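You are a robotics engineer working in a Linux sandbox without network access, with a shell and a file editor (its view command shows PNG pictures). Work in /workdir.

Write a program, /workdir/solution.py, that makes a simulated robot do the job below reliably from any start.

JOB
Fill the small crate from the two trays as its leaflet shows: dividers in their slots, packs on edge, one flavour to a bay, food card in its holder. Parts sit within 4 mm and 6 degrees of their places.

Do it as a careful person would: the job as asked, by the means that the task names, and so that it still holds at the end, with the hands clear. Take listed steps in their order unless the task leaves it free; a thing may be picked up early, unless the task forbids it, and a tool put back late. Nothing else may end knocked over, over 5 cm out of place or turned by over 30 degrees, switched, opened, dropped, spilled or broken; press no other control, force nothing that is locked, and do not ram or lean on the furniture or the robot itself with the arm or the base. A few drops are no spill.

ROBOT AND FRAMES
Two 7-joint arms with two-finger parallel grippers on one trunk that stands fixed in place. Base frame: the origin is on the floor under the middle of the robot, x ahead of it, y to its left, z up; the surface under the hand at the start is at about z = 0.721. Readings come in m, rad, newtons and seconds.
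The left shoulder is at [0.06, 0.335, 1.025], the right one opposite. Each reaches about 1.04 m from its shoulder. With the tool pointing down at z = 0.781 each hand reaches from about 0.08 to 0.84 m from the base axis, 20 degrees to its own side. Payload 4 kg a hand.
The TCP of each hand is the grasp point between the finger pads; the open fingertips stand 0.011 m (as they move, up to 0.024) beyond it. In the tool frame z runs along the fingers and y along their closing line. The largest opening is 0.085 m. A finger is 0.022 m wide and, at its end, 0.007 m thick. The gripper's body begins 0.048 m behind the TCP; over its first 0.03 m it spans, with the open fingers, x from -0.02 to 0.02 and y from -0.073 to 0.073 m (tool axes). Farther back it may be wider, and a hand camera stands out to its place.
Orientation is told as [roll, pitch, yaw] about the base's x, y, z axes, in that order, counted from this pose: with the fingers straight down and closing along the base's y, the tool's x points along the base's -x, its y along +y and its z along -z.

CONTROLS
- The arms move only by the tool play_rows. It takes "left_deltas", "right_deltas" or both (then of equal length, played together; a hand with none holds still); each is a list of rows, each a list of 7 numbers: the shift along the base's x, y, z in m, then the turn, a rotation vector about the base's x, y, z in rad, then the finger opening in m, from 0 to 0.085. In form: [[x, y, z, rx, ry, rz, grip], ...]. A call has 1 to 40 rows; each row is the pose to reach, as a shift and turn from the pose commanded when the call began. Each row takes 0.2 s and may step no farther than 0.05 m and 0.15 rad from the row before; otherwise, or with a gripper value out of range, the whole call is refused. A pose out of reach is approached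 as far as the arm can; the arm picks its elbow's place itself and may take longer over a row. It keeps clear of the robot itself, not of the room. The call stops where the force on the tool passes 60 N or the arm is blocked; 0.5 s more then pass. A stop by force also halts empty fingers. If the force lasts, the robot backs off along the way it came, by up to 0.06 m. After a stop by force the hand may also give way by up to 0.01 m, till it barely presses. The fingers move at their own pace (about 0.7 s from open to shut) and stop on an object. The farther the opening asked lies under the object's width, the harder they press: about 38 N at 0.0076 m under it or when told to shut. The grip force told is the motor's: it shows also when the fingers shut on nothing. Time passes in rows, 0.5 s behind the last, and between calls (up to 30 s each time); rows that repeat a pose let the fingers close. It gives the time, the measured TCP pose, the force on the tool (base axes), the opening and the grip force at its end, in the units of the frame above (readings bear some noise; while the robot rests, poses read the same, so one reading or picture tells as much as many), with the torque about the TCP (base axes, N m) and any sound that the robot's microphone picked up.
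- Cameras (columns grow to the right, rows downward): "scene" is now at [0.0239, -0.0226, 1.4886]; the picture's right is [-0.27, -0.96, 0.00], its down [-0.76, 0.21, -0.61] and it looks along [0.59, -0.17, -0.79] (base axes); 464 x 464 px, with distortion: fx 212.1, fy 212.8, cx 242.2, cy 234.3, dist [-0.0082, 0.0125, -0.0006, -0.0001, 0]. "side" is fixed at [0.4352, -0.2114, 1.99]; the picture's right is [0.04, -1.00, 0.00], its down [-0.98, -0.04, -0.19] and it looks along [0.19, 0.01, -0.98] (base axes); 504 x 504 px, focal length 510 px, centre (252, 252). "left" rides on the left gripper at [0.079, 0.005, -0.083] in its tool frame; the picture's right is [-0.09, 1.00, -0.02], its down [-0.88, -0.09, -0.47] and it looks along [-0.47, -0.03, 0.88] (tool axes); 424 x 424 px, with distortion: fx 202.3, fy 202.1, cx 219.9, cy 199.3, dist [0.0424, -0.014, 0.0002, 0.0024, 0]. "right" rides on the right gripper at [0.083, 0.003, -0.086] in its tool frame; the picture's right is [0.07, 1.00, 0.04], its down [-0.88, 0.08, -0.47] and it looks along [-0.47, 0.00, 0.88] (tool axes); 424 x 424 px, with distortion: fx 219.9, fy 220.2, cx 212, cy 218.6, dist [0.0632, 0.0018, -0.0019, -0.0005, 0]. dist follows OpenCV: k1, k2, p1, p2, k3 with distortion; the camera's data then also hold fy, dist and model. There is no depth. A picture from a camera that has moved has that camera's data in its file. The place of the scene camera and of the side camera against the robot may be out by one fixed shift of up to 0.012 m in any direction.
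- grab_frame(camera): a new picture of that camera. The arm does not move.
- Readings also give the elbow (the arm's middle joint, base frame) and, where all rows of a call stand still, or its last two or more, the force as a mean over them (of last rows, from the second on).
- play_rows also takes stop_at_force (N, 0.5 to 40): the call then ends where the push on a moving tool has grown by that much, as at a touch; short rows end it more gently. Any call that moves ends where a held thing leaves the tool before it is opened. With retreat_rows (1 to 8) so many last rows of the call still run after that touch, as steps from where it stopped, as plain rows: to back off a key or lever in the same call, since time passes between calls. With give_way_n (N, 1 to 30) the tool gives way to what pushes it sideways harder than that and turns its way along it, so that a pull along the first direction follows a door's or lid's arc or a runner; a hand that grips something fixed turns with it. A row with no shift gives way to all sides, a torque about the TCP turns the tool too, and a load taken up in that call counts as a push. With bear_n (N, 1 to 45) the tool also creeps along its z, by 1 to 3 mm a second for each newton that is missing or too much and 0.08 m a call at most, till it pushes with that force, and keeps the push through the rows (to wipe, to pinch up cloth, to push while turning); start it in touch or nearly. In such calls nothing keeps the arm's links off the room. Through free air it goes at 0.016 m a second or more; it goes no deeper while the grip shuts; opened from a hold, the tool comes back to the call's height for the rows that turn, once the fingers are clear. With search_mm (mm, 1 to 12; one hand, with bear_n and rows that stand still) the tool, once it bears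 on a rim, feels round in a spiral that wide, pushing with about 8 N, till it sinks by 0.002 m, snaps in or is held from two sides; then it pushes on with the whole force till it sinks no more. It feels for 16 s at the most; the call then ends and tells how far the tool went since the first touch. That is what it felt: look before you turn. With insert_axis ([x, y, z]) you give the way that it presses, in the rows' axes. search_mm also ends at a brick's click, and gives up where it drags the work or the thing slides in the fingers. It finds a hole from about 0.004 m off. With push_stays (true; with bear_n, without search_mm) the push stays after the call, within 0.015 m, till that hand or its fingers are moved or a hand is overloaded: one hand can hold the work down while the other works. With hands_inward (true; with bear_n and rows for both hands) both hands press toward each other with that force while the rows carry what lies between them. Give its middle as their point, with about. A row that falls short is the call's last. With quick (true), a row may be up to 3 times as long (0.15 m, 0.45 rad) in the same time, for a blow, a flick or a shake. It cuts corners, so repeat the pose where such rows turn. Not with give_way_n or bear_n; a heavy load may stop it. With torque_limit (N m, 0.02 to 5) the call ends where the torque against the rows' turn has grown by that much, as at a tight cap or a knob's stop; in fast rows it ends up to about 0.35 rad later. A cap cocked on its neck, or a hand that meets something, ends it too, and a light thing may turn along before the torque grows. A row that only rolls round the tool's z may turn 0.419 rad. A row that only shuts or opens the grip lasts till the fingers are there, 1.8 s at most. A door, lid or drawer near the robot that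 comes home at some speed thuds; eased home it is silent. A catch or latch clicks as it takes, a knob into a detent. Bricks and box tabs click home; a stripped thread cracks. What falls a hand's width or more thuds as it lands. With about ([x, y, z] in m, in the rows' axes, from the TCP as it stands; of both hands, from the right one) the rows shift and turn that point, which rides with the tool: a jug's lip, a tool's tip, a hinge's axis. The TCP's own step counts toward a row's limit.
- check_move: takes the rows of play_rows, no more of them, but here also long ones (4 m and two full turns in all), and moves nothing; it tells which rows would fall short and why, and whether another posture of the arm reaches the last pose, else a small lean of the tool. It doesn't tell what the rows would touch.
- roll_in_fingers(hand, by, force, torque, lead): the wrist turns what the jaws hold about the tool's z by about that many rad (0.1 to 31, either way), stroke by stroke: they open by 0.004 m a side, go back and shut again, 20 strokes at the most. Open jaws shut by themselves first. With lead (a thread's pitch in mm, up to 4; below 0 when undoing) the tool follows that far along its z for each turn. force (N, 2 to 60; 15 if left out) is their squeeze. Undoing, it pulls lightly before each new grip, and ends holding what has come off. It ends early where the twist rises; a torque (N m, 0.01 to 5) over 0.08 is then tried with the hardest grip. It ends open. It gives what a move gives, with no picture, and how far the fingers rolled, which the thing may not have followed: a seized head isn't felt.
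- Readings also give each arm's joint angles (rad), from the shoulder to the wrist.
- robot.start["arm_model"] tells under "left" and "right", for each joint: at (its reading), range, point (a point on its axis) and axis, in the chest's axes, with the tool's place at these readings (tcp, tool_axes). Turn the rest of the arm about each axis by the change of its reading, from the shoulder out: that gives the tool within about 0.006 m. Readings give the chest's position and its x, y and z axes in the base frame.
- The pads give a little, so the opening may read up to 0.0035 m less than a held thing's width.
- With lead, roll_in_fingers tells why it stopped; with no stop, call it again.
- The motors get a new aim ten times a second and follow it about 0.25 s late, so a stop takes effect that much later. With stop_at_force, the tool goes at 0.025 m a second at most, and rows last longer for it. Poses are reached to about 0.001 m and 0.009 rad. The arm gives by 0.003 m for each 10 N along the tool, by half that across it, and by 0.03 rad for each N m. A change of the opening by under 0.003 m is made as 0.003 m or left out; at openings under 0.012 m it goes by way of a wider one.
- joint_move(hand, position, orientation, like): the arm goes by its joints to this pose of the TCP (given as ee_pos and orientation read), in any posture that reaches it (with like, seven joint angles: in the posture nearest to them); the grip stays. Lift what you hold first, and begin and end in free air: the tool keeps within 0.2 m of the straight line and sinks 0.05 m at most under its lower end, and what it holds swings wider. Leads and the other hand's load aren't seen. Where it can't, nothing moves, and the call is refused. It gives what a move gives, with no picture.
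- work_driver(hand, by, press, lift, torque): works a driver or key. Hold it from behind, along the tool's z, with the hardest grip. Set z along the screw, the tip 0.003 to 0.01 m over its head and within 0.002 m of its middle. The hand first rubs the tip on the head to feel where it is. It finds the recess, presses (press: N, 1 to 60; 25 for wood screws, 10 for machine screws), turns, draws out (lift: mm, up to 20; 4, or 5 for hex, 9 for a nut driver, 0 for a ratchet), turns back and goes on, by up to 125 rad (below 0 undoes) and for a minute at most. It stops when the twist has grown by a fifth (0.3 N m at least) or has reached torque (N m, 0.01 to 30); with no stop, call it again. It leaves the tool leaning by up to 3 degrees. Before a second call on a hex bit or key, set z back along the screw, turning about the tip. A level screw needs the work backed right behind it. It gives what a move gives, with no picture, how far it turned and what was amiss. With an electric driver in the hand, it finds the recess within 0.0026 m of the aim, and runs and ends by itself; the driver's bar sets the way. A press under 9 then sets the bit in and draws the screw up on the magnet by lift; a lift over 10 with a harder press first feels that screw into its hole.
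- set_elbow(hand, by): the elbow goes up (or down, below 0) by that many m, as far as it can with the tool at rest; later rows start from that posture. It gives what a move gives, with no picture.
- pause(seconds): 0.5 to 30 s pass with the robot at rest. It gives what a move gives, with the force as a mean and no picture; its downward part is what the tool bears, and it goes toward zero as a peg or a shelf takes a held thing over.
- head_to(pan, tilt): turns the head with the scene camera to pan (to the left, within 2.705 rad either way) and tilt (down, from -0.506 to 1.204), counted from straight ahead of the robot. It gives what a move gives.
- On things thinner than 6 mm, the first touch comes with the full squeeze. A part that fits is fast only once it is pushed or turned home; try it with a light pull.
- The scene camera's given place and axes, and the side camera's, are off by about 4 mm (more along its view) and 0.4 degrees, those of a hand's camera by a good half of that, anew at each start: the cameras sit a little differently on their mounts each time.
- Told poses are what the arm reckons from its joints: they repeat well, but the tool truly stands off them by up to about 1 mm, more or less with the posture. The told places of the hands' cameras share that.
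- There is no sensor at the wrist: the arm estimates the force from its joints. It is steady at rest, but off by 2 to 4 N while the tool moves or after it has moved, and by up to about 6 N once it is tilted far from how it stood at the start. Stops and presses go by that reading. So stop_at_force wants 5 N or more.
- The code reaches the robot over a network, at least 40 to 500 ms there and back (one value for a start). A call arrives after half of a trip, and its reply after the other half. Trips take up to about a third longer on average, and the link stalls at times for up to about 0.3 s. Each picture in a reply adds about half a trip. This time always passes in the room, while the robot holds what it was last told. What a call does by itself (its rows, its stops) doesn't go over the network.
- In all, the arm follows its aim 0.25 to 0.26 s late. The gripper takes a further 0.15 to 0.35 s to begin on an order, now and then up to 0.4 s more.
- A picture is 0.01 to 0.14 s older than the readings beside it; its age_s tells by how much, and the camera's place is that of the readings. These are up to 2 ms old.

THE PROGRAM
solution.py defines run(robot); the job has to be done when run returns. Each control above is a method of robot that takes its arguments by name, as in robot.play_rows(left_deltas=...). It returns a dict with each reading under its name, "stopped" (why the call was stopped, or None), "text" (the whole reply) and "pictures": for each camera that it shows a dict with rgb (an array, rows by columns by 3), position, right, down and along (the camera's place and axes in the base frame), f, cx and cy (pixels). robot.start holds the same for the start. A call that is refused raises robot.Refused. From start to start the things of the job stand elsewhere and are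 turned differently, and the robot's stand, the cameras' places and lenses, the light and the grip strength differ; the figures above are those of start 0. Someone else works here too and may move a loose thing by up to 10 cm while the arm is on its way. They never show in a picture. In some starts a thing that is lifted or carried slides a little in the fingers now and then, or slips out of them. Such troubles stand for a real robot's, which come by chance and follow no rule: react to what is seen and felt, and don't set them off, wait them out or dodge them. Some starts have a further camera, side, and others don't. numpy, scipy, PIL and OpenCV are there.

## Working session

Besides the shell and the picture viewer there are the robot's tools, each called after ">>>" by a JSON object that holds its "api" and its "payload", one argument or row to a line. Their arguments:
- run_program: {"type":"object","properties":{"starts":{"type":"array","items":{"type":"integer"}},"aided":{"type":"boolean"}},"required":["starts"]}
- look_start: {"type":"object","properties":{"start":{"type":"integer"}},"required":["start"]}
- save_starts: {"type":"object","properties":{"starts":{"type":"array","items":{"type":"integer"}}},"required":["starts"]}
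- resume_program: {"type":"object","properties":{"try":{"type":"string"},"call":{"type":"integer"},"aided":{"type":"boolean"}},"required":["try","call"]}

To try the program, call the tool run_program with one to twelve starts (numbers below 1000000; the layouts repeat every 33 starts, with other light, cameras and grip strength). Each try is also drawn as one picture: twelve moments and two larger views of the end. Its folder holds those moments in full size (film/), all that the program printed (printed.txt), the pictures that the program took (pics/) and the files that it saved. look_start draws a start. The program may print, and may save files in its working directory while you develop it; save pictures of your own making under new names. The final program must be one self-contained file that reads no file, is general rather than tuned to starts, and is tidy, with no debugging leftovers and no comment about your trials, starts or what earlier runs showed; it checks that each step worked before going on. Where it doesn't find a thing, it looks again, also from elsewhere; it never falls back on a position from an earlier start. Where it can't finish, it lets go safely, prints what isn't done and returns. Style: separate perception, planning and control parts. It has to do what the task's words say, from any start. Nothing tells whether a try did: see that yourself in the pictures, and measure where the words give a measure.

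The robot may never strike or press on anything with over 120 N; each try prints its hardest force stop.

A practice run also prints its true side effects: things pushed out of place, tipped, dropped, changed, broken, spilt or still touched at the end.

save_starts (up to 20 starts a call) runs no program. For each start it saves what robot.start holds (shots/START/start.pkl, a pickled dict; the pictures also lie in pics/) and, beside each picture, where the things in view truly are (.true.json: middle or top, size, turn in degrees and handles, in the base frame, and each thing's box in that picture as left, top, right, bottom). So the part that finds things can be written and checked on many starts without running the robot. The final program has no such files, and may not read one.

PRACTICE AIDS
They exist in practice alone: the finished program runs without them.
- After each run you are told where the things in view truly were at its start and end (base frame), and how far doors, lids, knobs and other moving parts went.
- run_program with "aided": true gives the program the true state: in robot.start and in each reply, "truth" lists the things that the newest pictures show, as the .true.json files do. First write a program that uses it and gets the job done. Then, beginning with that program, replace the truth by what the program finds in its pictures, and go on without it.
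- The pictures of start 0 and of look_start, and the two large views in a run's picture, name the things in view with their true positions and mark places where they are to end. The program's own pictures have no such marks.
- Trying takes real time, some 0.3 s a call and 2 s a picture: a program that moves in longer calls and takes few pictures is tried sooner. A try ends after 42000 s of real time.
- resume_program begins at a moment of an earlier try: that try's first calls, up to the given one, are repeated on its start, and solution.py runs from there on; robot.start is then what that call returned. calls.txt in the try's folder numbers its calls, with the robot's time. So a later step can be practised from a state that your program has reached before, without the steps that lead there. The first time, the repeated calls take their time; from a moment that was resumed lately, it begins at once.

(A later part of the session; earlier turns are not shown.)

```bash
cd /workdir && ls && wc -l src/* && cat mk.sh && cat src/0_head.py src/1_picture.py
```

```text
dev
lm.py
mk.sh
mont.py
pics
runs
shots
solution.py
src
start0
tr.py
up.py
v
  136 src/0_head.py
  244 src/1_picture.py
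  305 src/2_parts.py
   63 src/4_reach.py
  164 src/5_plan.py
  148 src/6_control.py
  285 src/7_survey.py
  237 src/8_job.py
 1582 total
#!/bin/sh
cd /workdir; cat src/*.py > solution.py
[ "$1" = final ] || { cat dev/spy.py; echo "_DONE=${1:-0}"; } >> solution.py
python -c "import solution" && wc -l solution.py
"""Fill the small crate as its leaflet shows: dividers, packs by flavour, food card.

Lengths are in metres and angles in radians. A pose is a 4 x 4 matrix in the base frame.
The crate's frame lies on the table under the middle of its rim, y along its length.
A part's frame lies in the middle of its top edge, x along that edge and z up.
A hand's frame lies between the shut fingertips, x toward its camera and z toward its wrist.
"""
from collections import namedtuple
from copy import copy
from dataclasses import dataclass, field
from functools import cache, cached_property
from heapq import heappop, heappush
from itertools import product

import cv2
import numpy as np
from scipy.ndimage import uniform_filter1d
from scipy.optimize import least_squares, linear_sum_assignment, minimize
from scipy.spatial.transform import Rotation

DEG = np.pi / 180

# ======================================================================================
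# The things of the job and the robot's build
# ======================================================================================

# least_lean: how far the hand has to lean for its camera to see the far end of the held part.
Shape = namedtuple("Shape", "name length thickness height rest_top grip_depth least_lean")
DIVIDER = Shape("divider", 0.197, 0.004, 0.062, 0.068, 0.015, 10 * DEG)
PACK = Shape("pack", 0.186, 0.021, 0.088, 0.092, 0.013, 0.0)
CARD = Shape("food card", 0.110, 0.002, 0.070, 0.076, 0.015, 20 * DEG)

# The bays from left to right, as the leaflet shows them with the card holder in front.
FLAVOURS = ("strawberry", "pandan", "vanilla", "chocolate", "orange")
ALLOWED_SHIFT, ALLOWED_TURN = 0.004, 6 * DEG

RIM_HEIGHT = 0.099
RIM_OUTER = (0.1125, 0.2055)
RIM_INNER = (0.1004, 0.1934)
CRATE_FLOOR = 0.004
SLOTS_Y = (0.117, 0.039, -0.039, -0.117)
BAYS_Y = (0.156, 0.078, 0.0, -0.078, -0.156)
BAY_PITCH = 0.0243
HOLDER_X, HOLDER_TOP = -0.1165, 0.122
TRAY_RIB = 0.016

TABLE_GUESS, WORK_AHEAD = 0.72, 0.68
SHOULDERS = {"left": np.array([0.06, 0.335, 1.025]), "right": np.array([0.06, -0.335, 1.025])}
UPPER_ARM, FOREARM, HAND_LENGTH = 0.421, 0.314, 0.333
TIP_BEYOND_TCP = 0.024
FINGER_WIDTH = 0.022
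WIDE_OPEN = 0.085


# ======================================================================================
# Geometry
# ======================================================================================

def pose(position=(0, 0, 0), heading=0.0, side=0.0, lean=0.0):
    """Turn by heading about z, tip by side about x, then lean the z axis back toward -x."""
    matrix = np.eye(4)
    matrix[:3, :3] = Rotation.from_euler("ZXY", [heading, side, -lean]).as_matrix()
    matrix[:3, 3] = position
    return matrix


def angles_of(matrix):
    """Heading, side and lean of a pose."""
    return Rotation.from_matrix(matrix[:3, :3]).as_euler("ZXY") * (1, 1, -1)


def heading_of(matrix):
    return np.arctan2(-matrix[0, 1], matrix[1, 1])


def shifted(matrix, shift):
    """The pose moved along the base's axes."""
    return pose(shift) @ matrix


def raised(matrix, height):
    return shifted(matrix, (0, 0, height))


def at_height(matrix, height):
    return raised(matrix, height - matrix[2, 3])


def apply(matrix, points):
    return np.asarray(points, float) @ matrix[:3, :3].T + matrix[:3, 3]


def relative(frame, matrix):
    """The pose as seen in the given frame."""
    return np.linalg.solve(frame, matrix)


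def facing(top, like):
    """The part's pose, end for end if that brings it nearer to the other."""
    return top if top[:3, 0] @ like[:3, 0] >= 0 else top @ pose(heading=np.pi)


def turn_between(first, second):
    return Rotation.from_matrix(second[:3, :3] @ first[:3, :3].T).as_rotvec()


def between(first, second, share):
    matrix = first + (second - first) * share
    turn = Rotation.from_rotvec(turn_between(first, second) * share)
    matrix[:3, :3] = turn.as_matrix() @ first[:3, :3]
    return matrix


def distance(first, second):
    return np.linalg.norm(first[:3, 3] - second[:3, 3])


def apart(first, second, gaps):
    """Whether the first pose lies off the second by more than the gaps along its x or y."""
    return (abs(relative(second, first)[:2, 3]) > gaps).any()


def wrap(angle, period=2 * np.pi):
    return (angle + period / 2) % period - period / 2


def grid(xs, ys, z=0.0):
    """Points of a level plane as an array of len(xs) x len(ys) x 3."""
    return np.stack(np.broadcast_arrays(np.asarray(xs)[:, None], np.asarray(ys)[None], z), -1)


def span(half, step):
    count = int(round(half / step))
    return np.arange(-count, count + 1) * step


# ======================================================================================
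# Perception: pictures and the crate
# ======================================================================================

@dataclass
class Tone:
    """How a camera shows colours: its cast and how vivid they come out."""
    white: np.ndarray = field(default_factory=lambda: np.ones(3))
    vividness: float = 1.0


class Picture:
    """A camera picture that can be read at points of the room."""

    def __init__(self, data, hand=None, opening=0.0, mount=np.zeros(6), tone=None):
        self.rgb = np.asarray(data["rgb"], np.float32)
        self.focal = np.array([data["f"], data.get("fy", data["f"])])
        self.centre = np.array([data["cx"], data["cy"]]) - 0.5
        self.dist = data.get("dist", (0, 0, 0, 0, 0))
        self.told = pose(data["position"])
        axes = np.array([data["right"], data["down"], data["along"]]).T
        self.told[:3, :3] = Rotation.from_matrix(axes).as_matrix()
        self.hand, self.tone = hand, tone
        self.set_mount(mount)
        self.clear = np.ones(self.rgb.shape[:2], np.float32)
        if hand is not None:
            self._mask_gripper(opening)

    @cached_property
    def grey(self):
        return np.log(cv2.GaussianBlur(self.rgb[..., :2].mean(-1), (0, 0), 0.5) + 20)

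    def set_mount(self, mount):
        """Correct the told camera pose by a shift and a rotation vector in its own axes."""
        error = pose(mount[:3])
        error[:3, :3] = Rotation.from_rotvec(mount[3:]).as_matrix()
        self.camera = self.told @ error

    def _mask_gripper(self, opening):
        gap = opening / 2 - 0.001
        tip = 0.013 * (opening / WIDE_OPEN) ** 3 - 0.003
        finger = [(0.013, gap, tip), (0.013, gap + 0.012, tip),
                  (0.016, gap, 0.045), (0.016, gap + 0.016, 0.045)]
        links = [(0.018, gap, tip + 0.036), (0.018, gap + 0.036, tip + 0.04),
                 (0.022, gap - 0.002, 0.09), (0.022, 0.08, 0.095), (0.022, 0.075, 0.065)]
        palm = [(0.02, 0.0, 0.078), (0.02, 0.05, 0.078), (0.035, 0.0, 0.11), (0.035, 0.05, 0.11)]
        for piece, mirror in product((finger, links, palm), (1, -1)):
            corners = [(x * flip, y * mirror, z) for x, y, z in piece for flip in (1, -1)]
            self._mask(apply(self.hand, corners))

    def _mask(self, corners):
        pixels = self.project(corners, limit=np.inf).clip(-5000, 5000)
        cv2.fillConvexPoly(self.clear, cv2.convexHull(pixels.round().astype(np.int32)), 0)

    def past(self, held, shape):
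        """The same picture without what a part hides that has this pose in the hand."""
        picture = copy(self)
        picture.clear = self.clear.copy()
        half = np.array([shape.length / 2 + 0.008, shape.thickness / 2 + 0.002])
        corners = [(*half * (x, y), z)
                   for x, y, z in product((1, -1), (1, -1), (0.002, -shape.height - 0.01))]
        picture._mask(apply(self.hand @ held, corners))
        return picture

    def project(self, points, limit=3.0):
        local = (points - self.camera[:3, 3]) @ self.camera[:3, :3]
        depth = np.maximum(local[..., 2], 1e-3)
        x, y = local[..., 0] / depth, local[..., 1] / depth
        k1, k2, p1, p2, k3 = self.dist
        square = x * x + y * y
        r = np.minimum(square, 3.0)
        gain = 1 + r * (k1 + r * (k2 + r * k3))
        pixels = np.stack([x * gain + 2 * p1 * x * y + p2 * (r + 2 * x * x),
                           y * gain + p1 * (r + 2 * y * y) + 2 * p2 * x * y], -1)
        pixels = pixels * self.focal + self.centre
        pixels[square > limit] = -1000
        return pixels

    def read(self, pixels, layer=None):
        """Values of a layer (the colours by default) at the pixels, and which are in view."""
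        layer = self.rgb if layer is None else layer
        flat = pixels.reshape(-1, 2).astype(np.float32)
        count = len(flat)
        flat = np.pad(flat, ((0, -count % 1024), (0, 0))).reshape(-1, 1024, 2)
        values = cv2.remap(layer, flat, None, cv2.INTER_LINEAR)
        clear = cv2.remap(self.clear, flat, None, cv2.INTER_LINEAR)
        shape = pixels.shape[:-1]
        return (values.reshape(-1, *layer.shape[2:])[:count].reshape(shape + layer.shape[2:]),
                clear.ravel()[:count].reshape(shape) > 0.99)

    def sample(self, points, layer=None):
        return self.read(self.project(points), layer)


def blueness(rgb):
    excess = (rgb[..., 2] - rgb[..., :2].max(-1)) / (rgb[..., 2] + 20)
    return np.clip((excess - 0.10) / 0.2, 0, 1).astype(np.float32)


def rim_outline(half, step):
    """Points along the straight parts of a rim edge, with their outward normals."""
    points, normals = [], []
    for axis, sign in product((0, 1), (-1, 1)):
        for along in span(RIM_INNER[1 - axis] - 0.006, step):
            point, normal = [along, along, RIM_HEIGHT], [0, 0, 0]
            point[axis], normal[axis] = sign * half[axis], sign
            points.append(point)
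            normals.append(normal)
    return np.array(points), np.array(normals, float)


def search_crate(pictures, guess, reach, turn, step, heights=(0.0,)):
    """The pose near the guess whose rim is blue and whose surroundings are not, and its score."""
    edge, normals = rim_outline(RIM_OUTER, 0.025)
    on_rim, beside = edge - normals * max(0.006, step), edge + normals * max(0.006, 1.5 * step)
    shifts = np.concatenate([grid(span(reach[0], step), span(reach[1], step), z).reshape(-1, 3)
                             for z in heights])
    layers = [blueness(cv2.GaussianBlur(p.rgb, (0, 0), 0.8)) for p in pictures]
    best = (-np.inf, guess)
    for angle in span(turn, step / 0.25):
        turned = guess @ pose(heading=angle)
        score = 0
        for picture, layer in zip(pictures, layers):
            wall_shows = ((relative(turned, picture.camera)[:3, 3] - edge) * normals).sum(1) > 0
            probes = np.stack([on_rim, np.where(wall_shows[:, None], beside * (1, 1, 0), beside)])
            blue, seen = picture.sample(apply(turned, probes) + shifts[:, None, None], layer)
            score = score + ((blue[:, 0] - blue[:, 1]) * seen.all(1)).mean(1)
        index = score.argmax()
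        if score[index] > best[0]:
            best = (score[index], shifted(turned, shifts[index]))
    return best[1], best[0] / len(pictures)


class Rim:
    """Fits the crate's pose, and if asked the cameras' mounts, to the rim's two top edges."""

    def __init__(self):
        outer, outer_normals = rim_outline(RIM_OUTER, 0.005)
        inner, inner_normals = rim_outline(RIM_INNER, 0.005)
        self.points = np.concatenate([outer, inner])
        self.off_rim = np.concatenate([outer_normals, -inner_normals])
        self.is_outer = np.arange(len(self.points)) < len(outer)
        self.along = np.cross(self.off_rim, (0, 0, 1))

    def distinct(self, picture, crate):
        """False for the outer edges that merge with the blue wall under them."""
        to_camera = relative(crate, picture.camera)[:3, 3] - self.points
        return ~self.is_outer | ((to_camera * self.off_rim).sum(1) <= 0)

    def count(self, indices):
        """How many of these points lie on the long sides and how many on the short ones."""
        long_side = self.off_rim[indices, 0] != 0
        return np.array([long_side.sum(), (~long_side).sum()])

    def in_view(self, picture, crate):
        """The count of the edge points that the picture's camera could see."""
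        seen = [picture.sample(apply(crate, self.points + self.off_rim * side))[1]
                for side in (-0.007, 0.007)]
        return self.count(seen[0] & seen[1] & self.distinct(picture, crate))

    def edges(self, picture, crate, window):
        """Indices of the edge points found, their pixels and the edge's normals there."""
        points = apply(crate, self.points)
        pixels = picture.project(points)
        tangent = picture.project(apply(crate, self.points + self.along * 1e-3)) - pixels
        off_rim = picture.project(apply(crate, self.points + self.off_rim * 1e-3)) - pixels
        normal = tangent[:, ::-1] * (1, -1) / (np.linalg.norm(tangent, axis=1)[:, None] + 1e-9)
        normal *= np.sign((normal * off_rim).sum(1))[:, None]
        steps = span(window + 2, 0.5)
        profile, seen = picture.read(pixels[:, None] + normal[:, None] * steps[:, None],
                                     cv2.GaussianBlur(picture.rgb, (0, 0), 0.7))
        slope = np.linalg.norm(profile[:, 2:] - profile[:, :-2], axis=-1)
        slope[:, :3] = slope[:, -3:] = 0
        rows, peak = np.arange(len(points)), slope.argmax(1).clip(3, slope.shape[1] - 4)
        before, top, after = (slope[rows, peak + k] for k in (-1, 0, 1))
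        offset = steps[peak + 1] + 0.25 * (before - after) / (before - 2 * top + after - 1e-6)
        good = (seen.all(1) & (top > 8) & (before > 0) & (after > 0)
                & (blueness(profile[rows, peak - 3]) > 0.3) & self.distinct(picture, crate))
        return np.flatnonzero(good), (pixels + normal * offset[:, None])[good], normal[good]

    def errors(self, picture, crate, edges):
        indices, pixels, normals = edges
        return ((picture.project(apply(crate, self.points[indices])) - pixels) * normals).sum(1)

    def support(self, picture, crate):
        """The count of the edge points that lie where the pose has them."""
        edges = self.edges(picture, crate, 3)
        return self.count(edges[0][abs(self.errors(picture, crate, edges)) < 0.8])

    def _solve(self, sightings, spread, windows, first=0.0):
        """The unknowns, each likely within its spread, that make the rim agree with the pictures.

        sightings(unknowns) gives pairs of a picture and the crate's pose.
        """
        def residuals(values, found):
            return np.concatenate([self.errors(*pair, edges) for pair, edges
                                   in zip(sightings(values * spread), found)] + [values])

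        values = first / np.array(spread)
        for window in windows:
            found = [self.edges(*pair, window) for pair in sightings(values * spread)]
            values = least_squares(residuals, values, args=(found,), loss="soft_l1", f_scale=0.3,
                                   xtol=1e-4, ftol=1e-5, max_nfev=25).x
        return values * spread

    def fit(self, picture, crate, windows):
        """The crate's pose at the same height, seeking its edges within the windows' pixels."""
        def moved(values):
            return crate @ pose((*values[:2], 0), values[2])

        return moved(self._solve(lambda values: [(picture, moved(values))],
                                 (0.02, 0.02, 5 * DEG), windows))

    def calibrate(self, groups, crate):
        """The crate's pose, the mount of each group's camera, and the share of the rim that fits.

        Each arm may stand a little off its told poses, so it gets a shift of its own. The fit
        starts from several heights and leaves the pictures with the best mounts.
        """
        def unpack(values):
            return crate @ pose(values[:3], values[3]), values[4:].reshape(len(groups), -1)

        def sightings(values):
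            fitted, arms = unpack(values)
            for group, arm in zip(groups, arms):
                for picture in group:
                    picture.set_mount(arm[:6])
                    yield picture, shifted(fitted, arm[6:])

        def share(values):
            return np.percentile([self.support(*pair).sum() / max(self.in_view(*pair).sum(), 1)
                                  for pair in sightings(values)], 20)

        arm_spread = [0.004] * 3 + [0.4 * DEG] * 3 + [0.0005] * 3
        spread = [0.02] * 3 + [5 * DEG] + arm_spread * len(groups)
        best = max((self._solve(sightings, spread, (6, 4, 3, 2, 2), np.eye(len(spread))[2] * height)
                    for height in (-0.003, 0.002, 0.007)), key=share)
        fitted, arms = unpack(best)
        return fitted, arms[:, :6], share(best)


RIM = Rim()
```

```bash
cd /workdir && cat src/2_parts.py src/4_reach.py
```

```text
# ======================================================================================
# Perception: packs, dividers and the card
# ======================================================================================

DIAMONDS_X, DIAMOND_PITCH, DIAMOND_HALF = 0.0547, 0.0094, 0.0032
ZIGZAG_X = 0.0817
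PACK_GAPS, DIVIDER_GAPS = (0.16, 0.017), (0.1, 0.03)

# Wrapper colours against the white of the table, as log ratios: red/green, blue/green.
WRAPPER_HUES = {"strawberry": (0.85, -0.15), "pandan": (-1.08, -0.04), "vanilla": (0.08, -0.26),
                "chocolate": (0.37, -0.22), "orange": (-0.05, 0.02)}
Wrapper = namedtuple("Wrapper", "hue dark_diamonds")


def white_of(pictures):
    """The colour cast of a camera, from the bright, pale pixels of its pictures."""
    pixels = np.concatenate([p.rgb[::4, ::4][p.clear[::4, ::4] > 0] for p in pictures])
    pale = pixels[(pixels.min(1) > 0.68 * pixels.max(1)) & (pixels.max(1) < 250)]
    white = np.median(pale[pale[:, 1] >= np.median(pale[:, 1])], 0)
    return white / white[1]


def hue_of(colours, white):
    level = np.log(np.asarray(colours) / white + 10)
    return level[..., [0, 2]] - level[..., [1]]


def ripple(values, step):
    """What changes along the first axis within a diamond's pitch; this drops long glints."""
    return values - uniform_filter1d(values, int(DIAMOND_PITCH / step) | 1, 0, mode="nearest")


def pack_print(xs, ys):
    """The diamonds and the dark zigzag that are printed on a pack's top edge."""
    x, y = np.meshgrid(abs(xs), abs(ys), indexing="ij")
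    nearest = np.round((x - DIAMONDS_X) / DIAMOND_PITCH).clip(-1, 1) * DIAMOND_PITCH + DIAMONDS_X
    diamonds = np.clip((DIAMOND_HALF - abs(x - nearest) - y) / 0.002 + 0.5, 0, 1)
    teeth = ZIGZAG_X - 0.0047 + abs(wrap(y, 0.0065))
    zigzag = np.clip(np.minimum(x - teeth, ZIGZAG_X - x) / 0.0015 + 0.5, 0, 1)
    return diamonds, -zigzag


def print_patches(step):
    """For each end's diamonds and zigzag: its middle, its points' x and y, and its pattern."""
    patches = []
    for end, (kind, middle, half_x, half_y) in product((1, -1), ((0, DIAMONDS_X, 0.018, 0.004),
                                                                 (1, 0.077, 0.007, 0.007))):
        xs, ys = end * middle + span(half_x, step), span(half_y, step)
        patches.append((kind, xs, ys, pack_print(xs, ys)[kind].astype(np.float32)))
    return patches


def find_packs(pictures, frame, reach, turn, threshold=0.5):
    """Poses of the packs' top edges near the frame's level plane, best first."""
    step = 0.001
    half = np.array(reach) + (0.086, 0.008)
    xs, ys = span(half[0], step), span(half[1], step)
    found = []
    for angle in span(turn, 2 * DEG):
        turned = frame @ pose(heading=angle)
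        sums, counts = np.zeros((2, 4, len(xs), len(ys)), np.float32)
        for picture in pictures:
            grey, seen = picture.sample(apply(turned, grid(xs, ys)), picture.grey)
            detail = ripple(grey, step) + 0.004 * np.cos(np.arange(len(ys), dtype=np.float32))
            for index, (_, px, py, pattern) in enumerate(print_patches(step)):
                pad = [(n // 2, n // 2) for n in pattern.shape]
                match = cv2.matchTemplate(detail, ripple(pattern, step), cv2.TM_CCOEFF_NORMED)
                whole = cv2.erode(seen.astype(np.uint8), np.ones(pattern.shape, np.uint8))
                offset = -int(round(px.mean() / step))
                sums[index] += np.roll(np.pad(match, pad) * whole, offset, 0)
                counts[index] += np.roll(whole, offset, 0)
        means = sums / np.maximum(counts, 1)
        ends = np.maximum((counts[0] > 0) * 1.0 + (counts[2] > 0), 1.4)
        score = (0.7 * abs(means[0] + means[2]) + 0.3 * (means[1] + means[3])) / ends
        score[abs(xs) > reach[0]] = score[:, abs(ys) > reach[1]] = 0
        peaks = (score > threshold) & (score >= cv2.dilate(score, np.ones((9, 9), np.uint8)))
        found += [(score[i, j], turned @ pose((xs[i], ys[j], 0))) for i, j in np.argwhere(peaks)]
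    return keep_best(found, PACK_GAPS)


def keep_best(found, gaps):
    """Of overlapping (score, pose) pairs the best ones."""
    kept = []
    for score, top in sorted(found, key=lambda pair: -pair[0]):
        if all(apart(top, other, gaps) for _, other in kept):
            kept.append((score, top))
    return kept


class Print:
    """Compares a pack's print, patch by patch, with what a picture shows at a pose."""

    STEP = 0.0007

    def __init__(self):
        patches = print_patches(self.STEP)
        self.points = np.concatenate([grid(xs, ys).reshape(-1, 3) for _, xs, ys, _ in patches])
        self.cuts = np.cumsum([pattern.size for *_, pattern in patches])[:-1]
        models = [ripple(pattern, self.STEP) for *_, pattern in patches]
        self.models = [model / np.linalg.norm(model) for model in models]

    def match(self, picture, top):
        """The correlation of each patch (diamonds, zigzag, diamonds, zigzag); NaN if hidden."""
        grey, seen = picture.sample(apply(top, self.points), picture.grey)
        matches = []
        for values, visible, model in zip(np.split(grey, self.cuts), np.split(seen, self.cuts),
                                          self.models):
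            detail = ripple(values.reshape(model.shape), self.STEP)
            matches.append((detail * model).sum() / (np.linalg.norm(detail) + 0.004 * model.size ** 0.5)
                           if visible.all() else np.nan)
        return np.array(matches)

    def score(self, pictures, top, used):
        matches = np.array([self.match(picture, top) for picture in pictures])
        sums = np.where(used, np.nan_to_num(matches), 0).sum(0)
        weight = 0.7 * used[:, ::2].sum() + 0.3 * used[:, 1::2].sum()
        return (0.7 * abs(sums[::2].sum()) + 0.3 * sums[1::2].sum()) / max(weight, 0.7)

    def fit(self, pictures, top, spreads):
        """The best pose nearby and its score, given how far x, y, z, heading and lean may be off."""
        used = ~np.isnan([self.match(picture, top) for picture in pictures])
        spreads = np.array(spreads) * (0.001, 0.001, 0.001, DEG, DEG)
        free = np.flatnonzero(spreads)

        def moved(values):
            change = spreads.copy()
            change[free] *= values
            return top @ pose(change[:3], change[3], 0, change[4])

        def cost(values):
            return 0.01 * values @ values - self.score(pictures, moved(values), used)

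        axes = np.eye(len(free))
        first = min([axis * share for axis in axes for share in span(1.5, 0.5)], key=cost)
        best = minimize(cost, first, method="Nelder-Mead", options=dict(
            initial_simplex=np.r_[[first], first + 0.3 * axes], xatol=0.02, fatol=1e-3)).x
        return moved(best), self.score(pictures, moved(best), used)


PRINT = Print()
ON_THE_LEVEL, AT_ANY_HEIGHT, IN_THE_FINGERS = (2, 2, 0, 2, 0), (2, 2, 5, 2, 0), (1.5, 1, 6, 1, 1)


def wrapper_of(pictures, top):
    """The colour of a pack's wrapper and the shade of its diamonds."""
    xs = np.r_[0.036:0.076:0.002]
    points = apply(top, grid(np.r_[-xs, xs], (-0.0045, 0.0045)))
    hues = []
    for picture in pictures:
        colours, seen = picture.sample(points)
        if seen.any():
            glint = (colours / picture.tone.white).min(-1)
            plain = colours[seen & (glint <= np.percentile(glint[seen], 60))]
            hues.extend(hue_of(plain, picture.tone.white) / picture.tone.vividness)
    shade = np.nansum([PRINT.match(picture, top)[::2] for picture in pictures])
    return Wrapper(np.median(hues, 0), shade < 0)


def flavour_misfits(wrapper):
    return {flavour: np.hypot(*(wrapper.hue - hue))
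            + 0.5 * (wrapper.dark_diamonds != (flavour == "vanilla"))
            for flavour, hue in WRAPPER_HUES.items()}


def looks_like(picture, top, flavour):
    misfits = flavour_misfits(wrapper_of([picture], top))
    return misfits[flavour] < min(misfits.values()) + 0.15


def name_flavours(wrappers, wanted):
    """Share the wanted flavours out among the packs seen; None for a pack that is left over."""
    misfits = [[flavour_misfits(wrapper)[flavour] for flavour in wanted] for wrapper in wrappers]
    names = [None] * len(wrappers)
    for row, column in zip(*linear_sum_assignment(np.reshape(misfits, (len(names), len(wanted))))):
        names[row] = wanted[column]
    return names


def vividness_of(named):
    """How much more vivid than expected these (wrapper, flavour) pairs are; 1 with few of them."""
    seen = sum(wrapper.hue @ WRAPPER_HUES[flavour] for wrapper, flavour in named)
    expected = sum(np.square(WRAPPER_HUES[flavour]).sum() for _, flavour in named)
    return (seen + 0.4) / (expected + 0.4)


def card_tint(colours, white, shape):
    """How far the colours are those of a divider's board, or of the yellow card: 0 to 1."""
    red, blue = np.moveaxis(hue_of(colours, white), -1, 0)
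    pale, full = (0.10, 0.22) if shape is CARD else (0.04, 0.12)
    return np.clip((-blue - pale) / (full - pale), 0, 1) * (red > -0.1) * (red < 0.35)


def strip_evidence(picture, frame, xs, ys, shape):
    """For each point: whether a lit, thin edge runs through it, its tint, and if it is in view."""
    inside, outside = shape.thickness / 2 - 0.0010, shape.thickness / 2 + 0.0014
    points = apply(frame, grid(xs, ys))
    samples = [picture.sample(points + frame[:3, 1] * offset)
               for offset in (-inside, inside, -outside, outside)]
    colours = uniform_filter1d(np.stack([colour for colour, _ in samples]), 3, 1)
    seen = np.all([visible for _, visible in samples], 0)
    levels = np.log(colours + 10)
    steps = levels[:2] - levels[2:]
    uneven = np.sqrt(((levels[0] - levels[1]) ** 2).mean(-1))
    edges = np.sqrt((steps ** 2).mean(-1)).min(0) - 0.4 * uneven
    lit = steps[..., :2].mean(-1).max(0) > 0.03
    tint = card_tint(colours[:2].mean(0), picture.tone.white, shape)
    return np.tanh(edges.clip(0) / 0.12) * lit * seen, tint, seen


def strip_map(pictures, frame, xs, ys, shape):
    """How well the pictures agree that a thin part's top edge runs through each point."""
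    edges, tints, seen = map(np.array, zip(*(strip_evidence(picture, frame, xs, ys, shape)
                                             for picture in pictures)))
    agreement = np.sqrt(edges).sum(0) / seen.sum(0).clip(min(2, len(pictures)))
    return np.where(seen, tints, 1).min(0) * agreement ** 2


def find_strips(pictures, frame, reach, turn, shape, threshold):
    """Scores and poses of thin top edges near the frame's level plane; their ends are rough."""
    step = 0.002
    xs, ys = span(reach[0] + shape.length / 2, step), span(reach[1], 0.0005)
    found = []
    for angle in span(turn, 0.6 * DEG):
        turned = frame @ pose(heading=angle)
        score = uniform_filter1d(strip_map(pictures, turned, xs, ys, shape),
                                 int(shape.length / step) | 1, 0, mode="constant")
        score[abs(xs) > reach[0] + step / 2] = 0
        peaks = (score > threshold) & (score >= cv2.dilate(score, np.ones((1, 9), np.uint8)))
        found += [(score[i, j], turned @ pose((xs[i], ys[j], 0)))
                  for i, j in np.argwhere(peaks) if i % 8 == len(xs) // 2 % 8]
    return keep_best(found, (0.05, 0.008))


def find_dividers_across(picture, level):
    """Scores and poses of the dividers that span the crate, whose frame is raised to their tops."""
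    found = []
    for y in BAYS_Y:
        for score, top in find_strips([picture], level @ pose((0, y, 0)), (0, 0.04), 24 * DEG,
                                      DIVIDER, 0.35):
            local = relative(level, top)
            found.append((score, top @ pose((-local[0, 3] / local[0, 0], 0, 0))))
    return [(score, top) for score, top in keep_best(found, DIVIDER_GAPS)
            if not apart(top, level, RIM_INNER)]


def centre_strip(pictures, top, shape, reach):
    """Shift a thin part along its length to where both its upright ends show, and score it."""
    shifts = span(reach, 0.0005)
    strength = np.ones(len(shifts))
    for end in (-shape.length / 2, shape.length / 2):
        sums, counts = np.zeros((2, len(shifts)))
        for picture in pictures:
            face = np.sign(relative(top, picture.camera)[1, 3]) * shape.thickness / 2
            points = grid(shifts + end, np.arange(0, -0.03, -0.002), face)[..., (0, 2, 1)]
            (before, seen), (after, seen_too) = (picture.sample(apply(top, points + (step, 0, 0)))
                                                 for step in (-0.0015, 0.0015))
            change = np.linalg.norm(np.log((after + 10) / (before + 10)), axis=-1)
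            whole = (seen & seen_too).all(1)
            sums += np.tanh(change / 0.5).mean(1) * whole
            counts += whole
        strength *= sums / np.maximum(counts, 1) + 0.05
    top = top @ pose((shifts[strength.argmax()], 0, 0))
    body = strip_map(pictures, top, span(shape.length / 2, 0.002), span(0.001, 0.0005), shape)
    return body.max(1).mean() * np.sqrt(strength.max()), top


def find_thin_parts(pictures, frame, reach, turn, shape):
    """Scores and poses of the dividers or cards near the frame's level plane, best first."""
    found = [centre_strip(pictures, top, shape, 0.04)
             for _, top in find_strips(pictures, frame, reach, turn, shape, 0.3)]
    return keep_best(found, (0.95 * shape.length, 0.008))


def strip_end_costs(picture, top, shape, shifts):
    """For each shift along its length: how ill the far end of a thin part's top edge fits."""
    xs = shape.length / 2 + np.arange(shifts[0] - 0.02, shifts[-1] + 0.006, shifts[1] - shifts[0])
    known = xs < shape.length / 2 + shifts[0]
    flank = shape.thickness / 2 + 0.002

    def levels(y):
        colours = picture.sample(apply(top, grid(xs, (y - flank, y, y + flank))))[0]
        level = np.log(colours + 15)
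        return np.moveaxis(level - 0.6 * level.mean(-1, keepdims=True), 1, 0)

    def yellowness(y):
        left, middle, right = levels(y)[:, known]
        return (2 * middle - left - right).mean(0) @ (1, 1, -1.5)

    left, middle, right = levels(max(span(0.002, 0.00025), key=yellowness))
    own = np.linalg.norm(middle - np.median(middle[known], 0), axis=1)
    behind = np.min([np.linalg.norm(middle - left * share - right * (1 - share), axis=1)
                     for share in np.linspace(0, 1, 5)], 0)
    costs = np.cumsum(own - behind)
    return np.interp(shape.length / 2 + shifts, xs + (xs[1] - xs[0]) / 2, costs)


def rigid_fit(before, after):
    """The level motion that takes the ends of the first top edges nearest to the second's."""
    ends = [(0.08, 0, 0), (-0.08, 0, 0)]
    old = np.concatenate([apply(top, ends) for top in before])[:, :2]
    new = np.concatenate([apply(facing(top, like), ends) for top, like in zip(after, before)])[:, :2]
    turn = np.angle(np.vdot((old - old.mean(0)) @ (1, 1j), (new - new.mean(0)) @ (1, 1j)))
    return pose((*new.mean(0), 0), turn) @ pose((*-old.mean(0), 0))


# ======================================================================================
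# Planning: reach and views
# ======================================================================================

def wrist_of(hand):
    return hand[:3, 3] + hand[:3, 2] * HAND_LENGTH


def reachable(arm, hand, crate=None, margin=0.006):
    """Whether the arm, elbow up, holds this hand pose within its joints' ranges."""
    wrist = wrist_of(hand)
    line = wrist - SHOULDERS[arm]
    length = np.linalg.norm(line)
    if not 0.30 < length < UPPER_ARM + FOREARM - margin:
        return False
    if crate is not None and not inside_workspace(apply(np.linalg.inv(crate), wrist)):
        return False
    line = line / length
    up = np.array([0, 0, 1.0]) - line * line[2]
    along = (UPPER_ARM ** 2 - FOREARM ** 2 + length ** 2) / (2 * length)
    rise = np.sqrt(max(UPPER_ARM ** 2 - along ** 2, 0))
    forearm = (line * (length - along) - up / np.linalg.norm(up) * rise) / FOREARM
    x, y, z = forearm @ hand[:3, :3]
    bend, roll = np.arccos(np.clip(-z, -1, 1)), np.arctan2(y, x)
    return 20 * DEG < bend < 110 * DEG and abs(roll) < 140 * DEG


def inside_workspace(point):
    """The room over the rack, the trays and the crate, for a wrist (crate's frame)."""
    return point[0] < 0.14 and -0.50 < point[1] < 0.62


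def view_pose(arm, target, heading, standoff, lean, crate):
    """A hand pose whose camera sees the target, tipped no more than the arm's reach asks."""
    away = (target - SHOULDERS[arm]) * (1, 1, 0)
    axis = np.cross(away / np.linalg.norm(away), (0, 0, 1))
    for tip in np.arange(0, 56, 2) * DEG:
        hand = pose(target, heading, lean=lean)
        hand[:3, :3] = Rotation.from_rotvec(axis * tip).as_matrix() @ hand[:3, :3]
        hand = hand @ pose((-0.04, 0, standoff))
        hand[2, 3] = max(hand[2, 3], target[2] + 0.06)
        if reachable(arm, hand, crate, margin=0.015):
            return hand
    return None


def sighting_poses(arm, hover, picture, crate):
    """Hand poses level with the hovering one that show a long and a short side of the rim.

    The picture tells what the gripper and its load hide. The nearest poses come first.
    """
    points = apply(crate, grid(np.linspace(-0.12, 0, 7), span(0.2, 0.02))).reshape(-1, 3)
    for shift in sorted((points - hover[:3, 3]) * (1, 1, 0), key=np.linalg.norm):
        hand = shifted(hover, shift)
        if (reachable(arm, hand, margin=0.002)
                and RIM.in_view(picture, picture.hand @ relative(hand, crate)).min() >= 52):
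            yield hand


def parking_pose(arm):
    return pose((0.32, SHOULDERS[arm][1] * 1.5, 1.02))
```

```bash
cd /workdir && cat src/5_plan.py src/6_control.py
```

```text
# ======================================================================================
# Planning: grasps and routes
# ======================================================================================

@dataclass(eq=False)
class Carrier:
    """The crate, a tray, or the footing of a single divider or card."""
    frame: np.ndarray
    is_tray: bool = False
    spots: list = field(default_factory=list)

    def add(self, local, shape, **contents):
        self.spots.append(Spot(self, local, shape, **contents))
        return self.spots[-1]


@dataclass(eq=False)
class Spot:
    """Somewhere for a part to stand, with the kind of part that it holds and that it wants."""
    carrier: Carrier
    local: np.ndarray
    shape: Shape
    holds: str = None
    wants: str = None
    name: str = None
    nearer: "Spot" = None

    @property
    def top(self):
        return self.carrier.frame @ self.local


# For a pack that stands far off, the hand comes in tipped by `side`, tips the pack over its near
# foot by `tilt` and grips it with `twist` left between the two. `flip` turns the hand round.
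Way = namedtuple("Way", "flip side tilt twist")
Stations = namedtuple("Stations", "above astride gripping drawn lifted")
Transfer = namedtuple("Transfer", "source target arm lean pick place cost")

CLEARANCE = 0.015
HOVER = 0.04
DRAW = TRAY_RIB + 0.009


def in_hand(shape, lean):
    """The pose of a gripped part in the hand's frame."""
    return np.linalg.inv(pose((0, 0, -shape.grip_depth), lean=lean))


def stations(top, shape, lean, way, crate):
    """The hand poses for taking the part up from this pose, or for setting it down there."""
    top = top @ pose(heading=way.flip)
    half = (0, 0, -shape.grip_depth / 2)
    foot = np.array([0, -np.sign(way.side) * shape.thickness / 2, -shape.height])
    tipped = top @ pose(foot, side=way.tilt) @ pose(-foot)
    astride = top @ pose(half, side=way.side) @ pose(half, lean=lean)
    gripping = tipped @ pose(half, side=way.twist) @ pose(half, lean=lean)
    above = shifted(astride, (top @ pose(side=way.side))[:3, 2] * (HOVER + shape.grip_depth))
    drawn = shifted(gripping, tipped[:3, 2] * DRAW)
    rise = crate[2, 3] + RIM_HEIGHT + CLEARANCE + shape.height - top[2, 3] - DRAW
    along = (top @ pose(side=way.tilt + way.twist))[:3, 2]
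    return Stations(above, astride, gripping, drawn, shifted(drawn, along * rise / along[2]))


class Planner:
    """Finds the transfers that bring a part to its place, by way of free spots if need be."""

    LEANS = np.arange(0, 46, 5) * DEG

    # The most side, tilt and twist, in degrees, for setting down and for taking up.
    UPRIGHT, INTO_TRAY = (0, 0, 0), (4, 4, 0)
    HEMMED_IN, FREE_TO_TIP, STANDING_FREE = (8, 4, 2), (28, 11, 12), (22, 0, 16)

    def __init__(self, crate):
        self.crate = crate
        self.way = cache(self._way)
        self.transfer = cache(self._transfer)

    def _way(self, spot, arm, lean, limits):
        """The cost and the least tipped way to reach the spot."""
        most_side, most_tilt, most_twist = limits
        options = []
        for flip in (0, np.pi):
            across = (spot.top @ pose(heading=flip))[:3, 1]
            unit = np.sign(across @ (spot.top[:3, 3] - SHOULDERS[arm])) * DEG

            def reaches(which, *degrees):
                way = Way(flip, *(unit * np.array(degrees)))
                return all(reachable(arm, hand, self.crate) for hand in
                           stations(spot.top, spot.shape, lean, way, self.crate)[which])

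            grips = [(min(tip, most_tilt), max(tip - most_tilt, 0))
                     for tip in range(most_tilt + most_twist + 1)]
            grip = next((g for g in grips if reaches(slice(2, 5), sum(g), *g)), None)
            side = grip and next((side for side in range(sum(grip), most_side + 1)
                                  if reaches(slice(2), side, *grip)), None)
            if side is not None:
                options.append((0.1 * (side + grip[0]) + 0.6 * grip[1],
                                Way(flip, *(unit * np.array([side, *grip])))))
        return min(options, default=None)

    def _transfer(self, source, target, free_to_tip):
        if source.carrier.is_tray:
            limits = self.FREE_TO_TIP if free_to_tip else self.HEMMED_IN
        else:
            limits = self.STANDING_FREE if source.shape is PACK else self.UPRIGHT
        options = []
        for arm, lean in product(SHOULDERS, self.LEANS[self.LEANS >= source.shape.least_lean]):
            place = self.way(target, arm, lean,
                             self.INTO_TRAY if target.carrier.is_tray else self.UPRIGHT)
            pick = place and self.way(source, arm, lean, limits)
            if pick:
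                stretch = sum(np.linalg.norm(spot.top[:3, 3] - SHOULDERS[arm])
                              for spot in (source, target))
                cost = 3 + pick[0] + 2 * place[0] + 2.5 * lean ** 2 + stretch
                options.append(Transfer(source, target, arm, lean, pick[1], place[1], cost))
        return min(options, key=lambda option: option.cost, default=None)

    def route(self, target, stock, stands, most=5):
        """The cheapest transfers that fill the target from the stock; None if there are none.

        Free spots of the stock may be refilled; on the stands only the wanted part may rest.
        """
        spots = stock + stands
        queue, known, order = [(0, 0, tuple(spot.holds for spot in spots), [])], set(), 0
        while queue:
            cost, _, state, route = heappop(queue)
            if route and route[-1].target is target:
                return route
            if state in known or len(route) == most:
                continue
            known.add(state)
            holds = dict(zip(spots, state))
            for source, goal in self._moves(holds, target):
                step = self.transfer(source, goal, holds.get(source.nearer) is None)
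                if step:
                    after, order = {**holds, source: None, goal: holds[source]}, order + 1
                    heappush(queue, (cost + step.cost, order,
                                     tuple(after[spot] for spot in spots), route + [step]))
        return None

    @staticmethod
    def _moves(holds, target):
        """The wanted parts may go anywhere; those in their way go to free slots of a tray."""
        free = [spot for spot, kind in holds.items() if kind is None and spot.shape is PACK]
        for source in [spot for spot, kind in holds.items() if kind == target.wants]:
            yield from ((source, goal) for goal in [target] + free * (source.shape is PACK))
            while holds.get(source.nearer) is not None:
                source = source.nearer
                yield from ((source, goal) for goal in free if goal.carrier.is_tray)


def lay_out(crate):
    """The parts' places in the leaflet's order, and the middles of the bays as stands."""
    divider_top, pack_top = CRATE_FLOOR + DIVIDER.height, CRATE_FLOOR + PACK.height
    places = [crate.add(pose((0, y, divider_top)), DIVIDER, wants=DIVIDER.name,
                        name=f"divider {number}") for number, y in enumerate(SLOTS_Y, 1)]
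    places += [crate.add(pose((0, y + (2 - number) * BAY_PITCH, pack_top)), PACK, wants=flavour,
                         name=f"{flavour} pack {number}")
               for flavour, y in zip(FLAVOURS, BAYS_Y) for number in (1, 2, 3)]
    places.append(crate.add(pose((HOLDER_X, 0, HOLDER_TOP), np.pi / 2), CARD, wants=CARD.name,
                            name=CARD.name))
    return places, [crate.add(pose((0, y, pack_top)), PACK) for y in BAYS_Y]


# ======================================================================================
# Control
# ======================================================================================

class Trouble(Exception):
    """A step did not work; the message says what was seen or felt."""


class Slip(Trouble):
    """The held part has left the fingers."""


class Arm:
    """One arm with its gripper and camera, moved by hand poses."""

    TOOL = pose((0, 0, TIP_BEYOND_TCP)) @ np.diag([1.0, -1, -1, 1])
    SHORT = "out of reach"

    def __init__(self, robot, name):
        self.robot, self.name = robot, name
        self.reply, self.stopped = robot.start, ""
        self.opening = min(self.width, WIDE_OPEN)
        self.mount, self.tone = np.zeros(6), Tone()
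        self.aim = self.hand
        model = robot.start["arm_model"][name]
        sense = np.sign(np.dot(model["axis"][6], model["tool_axes"][2]))
        by_joint = -sense * self.reply[f"{name}_joint angles"][6]
        self.heading = by_joint + wrap(heading_of(self.hand) - by_joint)

    @property
    def width(self):
        return self.reply[f"{self.name}_gripper_width"]

    @property
    def squeeze(self):
        return self.reply[f"{self.name}_grasp_force"]

    @property
    def hand(self):
        """The measured hand pose."""
        tool = pose(self.reply[f"{self.name}_ee_pos"])
        turn = Rotation.from_euler("xyz", self.reply[f"{self.name}_orientation"])
        tool[:3, :3] = turn.as_matrix() @ np.diag([-1.0, 1, -1])
        return tool @ np.linalg.inv(self.TOOL)

    def look(self):
        data = self.robot.grab_frame(camera=self.name)["pictures"][self.name]
        return Picture(data, self.hand, self.width, self.mount, self.tone)

    def _path(self, start, heading, target, step):
        """Poses on the way: the wrist goes straight, so it stays within reach."""
        first = np.r_[heading, angles_of(start)[1:]]
        last = angles_of(target)
        sweep = np.linalg.norm(last - first)
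        length = distance(start, target) + 0.05 * sweep
        count = int(np.ceil(max(length / step, sweep / (3 * step), 1)))
        shares = np.arange(1, count + 1) / count
        if step > 0.012:
            speeds = np.r_[0.4, np.ones(count), 0.4]
            shares = np.cumsum(speeds) / speeds.sum()
        path = []
        for share in shares:
            wrist = wrist_of(start) + (wrist_of(target) - wrist_of(start)) * share
            hand = pose(wrist, *(first + (last - first) * share)) @ pose((0, 0, -HAND_LENGTH))
            hand[2, 3] = start[2, 3] + (target[2, 3] - start[2, 3]) * share
            path.append(hand)
        return path

    def _aim_after_stop(self, path):
        """The commanded pose: on the path where the robot says so, else where the hand is."""
        hand = self.hand
        if "on the row's line" not in self.stopped:
            return hand
        return min((between(first, second, share) for first, second in zip(path, path[1:])
                    for share in np.linspace(0, 1, 21)),
                   key=lambda aim: np.hypot(distance(aim, hand),
                                            0.05 * np.linalg.norm(turn_between(aim, hand))))

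    def _play(self, path, **options):
        """Play the poses; False where the hand was stopped or fell short."""
        for first in range(0, len(path), 40):
            chunk, start = path[first:first + 40], self.aim
            rows = [[*map(float, (hand @ self.TOOL - start @ self.TOOL)[:3, 3]),
                     *map(float, turn_between(start, hand)), float(self.opening)]
                    for hand in chunk]
            try:
                self.reply = self.robot.play_rows(**{f"{self.name}_deltas": rows}, **options)
            except self.robot.Refused as refusal:
                self.stopped = f"refused: {refusal}"
                return False
            self.stopped = self.reply["stopped"] or (
                self.SHORT if self.SHORT in self.reply["text"] else "")
            self.aim = self._aim_after_stop([start] + chunk) if self.stopped else chunk[-1]
            for hand in chunk + [self.aim]:
                self.heading += wrap(heading_of(hand) - self.heading)
            if self.stopped:
                return False
        return True

    def move(self, *targets, opening=None, step=0.036, **options):
        """Go through the hand poses; False where the hand did not get to the last one."""
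        if opening is not None:
            self.opening = opening
        path, start, heading = [], self.aim, self.heading
        for target in targets:
            path += self._path(start, heading, target, step)
            start, heading = target, heading_of(target)
        return self._play(path + path[-1:], **options)

    def set_opening(self, opening):
        self.opening = opening
        return self._play([self.aim] * 5)

    def travel(self, target, height, opening=None):
        """Go to the pose, crossing over at this height at least."""
        corners = [at_height(hand, height) for hand in (self.aim, target)
                   if hand[2, 3] < height - 0.004]
        return self.move(*corners, target, opening=opening)

    def withdraw(self, height):
        """Rise to this height in the plane of the finger pads."""
        hand = self.aim
        up = np.array([0, 0, 1]) - hand[:3, 1] * hand[2, 1]
        return self.move(shifted(hand, up / up[2] * max(height - hand[2, 3], 0)), step=0.012)


class Arms:
    """Both arms; one works while the other waits out of the way."""

    def __init__(self, robot):
        self.arms = {name: Arm(robot, name) for name in SHOULDERS}
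        self.height = TABLE_GUESS + 0.16
        self.working = None

    def working_first(self):
        return sorted(self.arms, key=lambda name: name != self.working)

    def use(self, name):
        self.park(*(other for other in self.arms if other != name))
        self.working = name
        return self.arms[name]

    def park(self, *names):
        for name in names or self.arms:
            if distance(self.arms[name].hand, parking_pose(name)) > 0.01:
                self.arms[name].travel(parking_pose(name), self.height)
```

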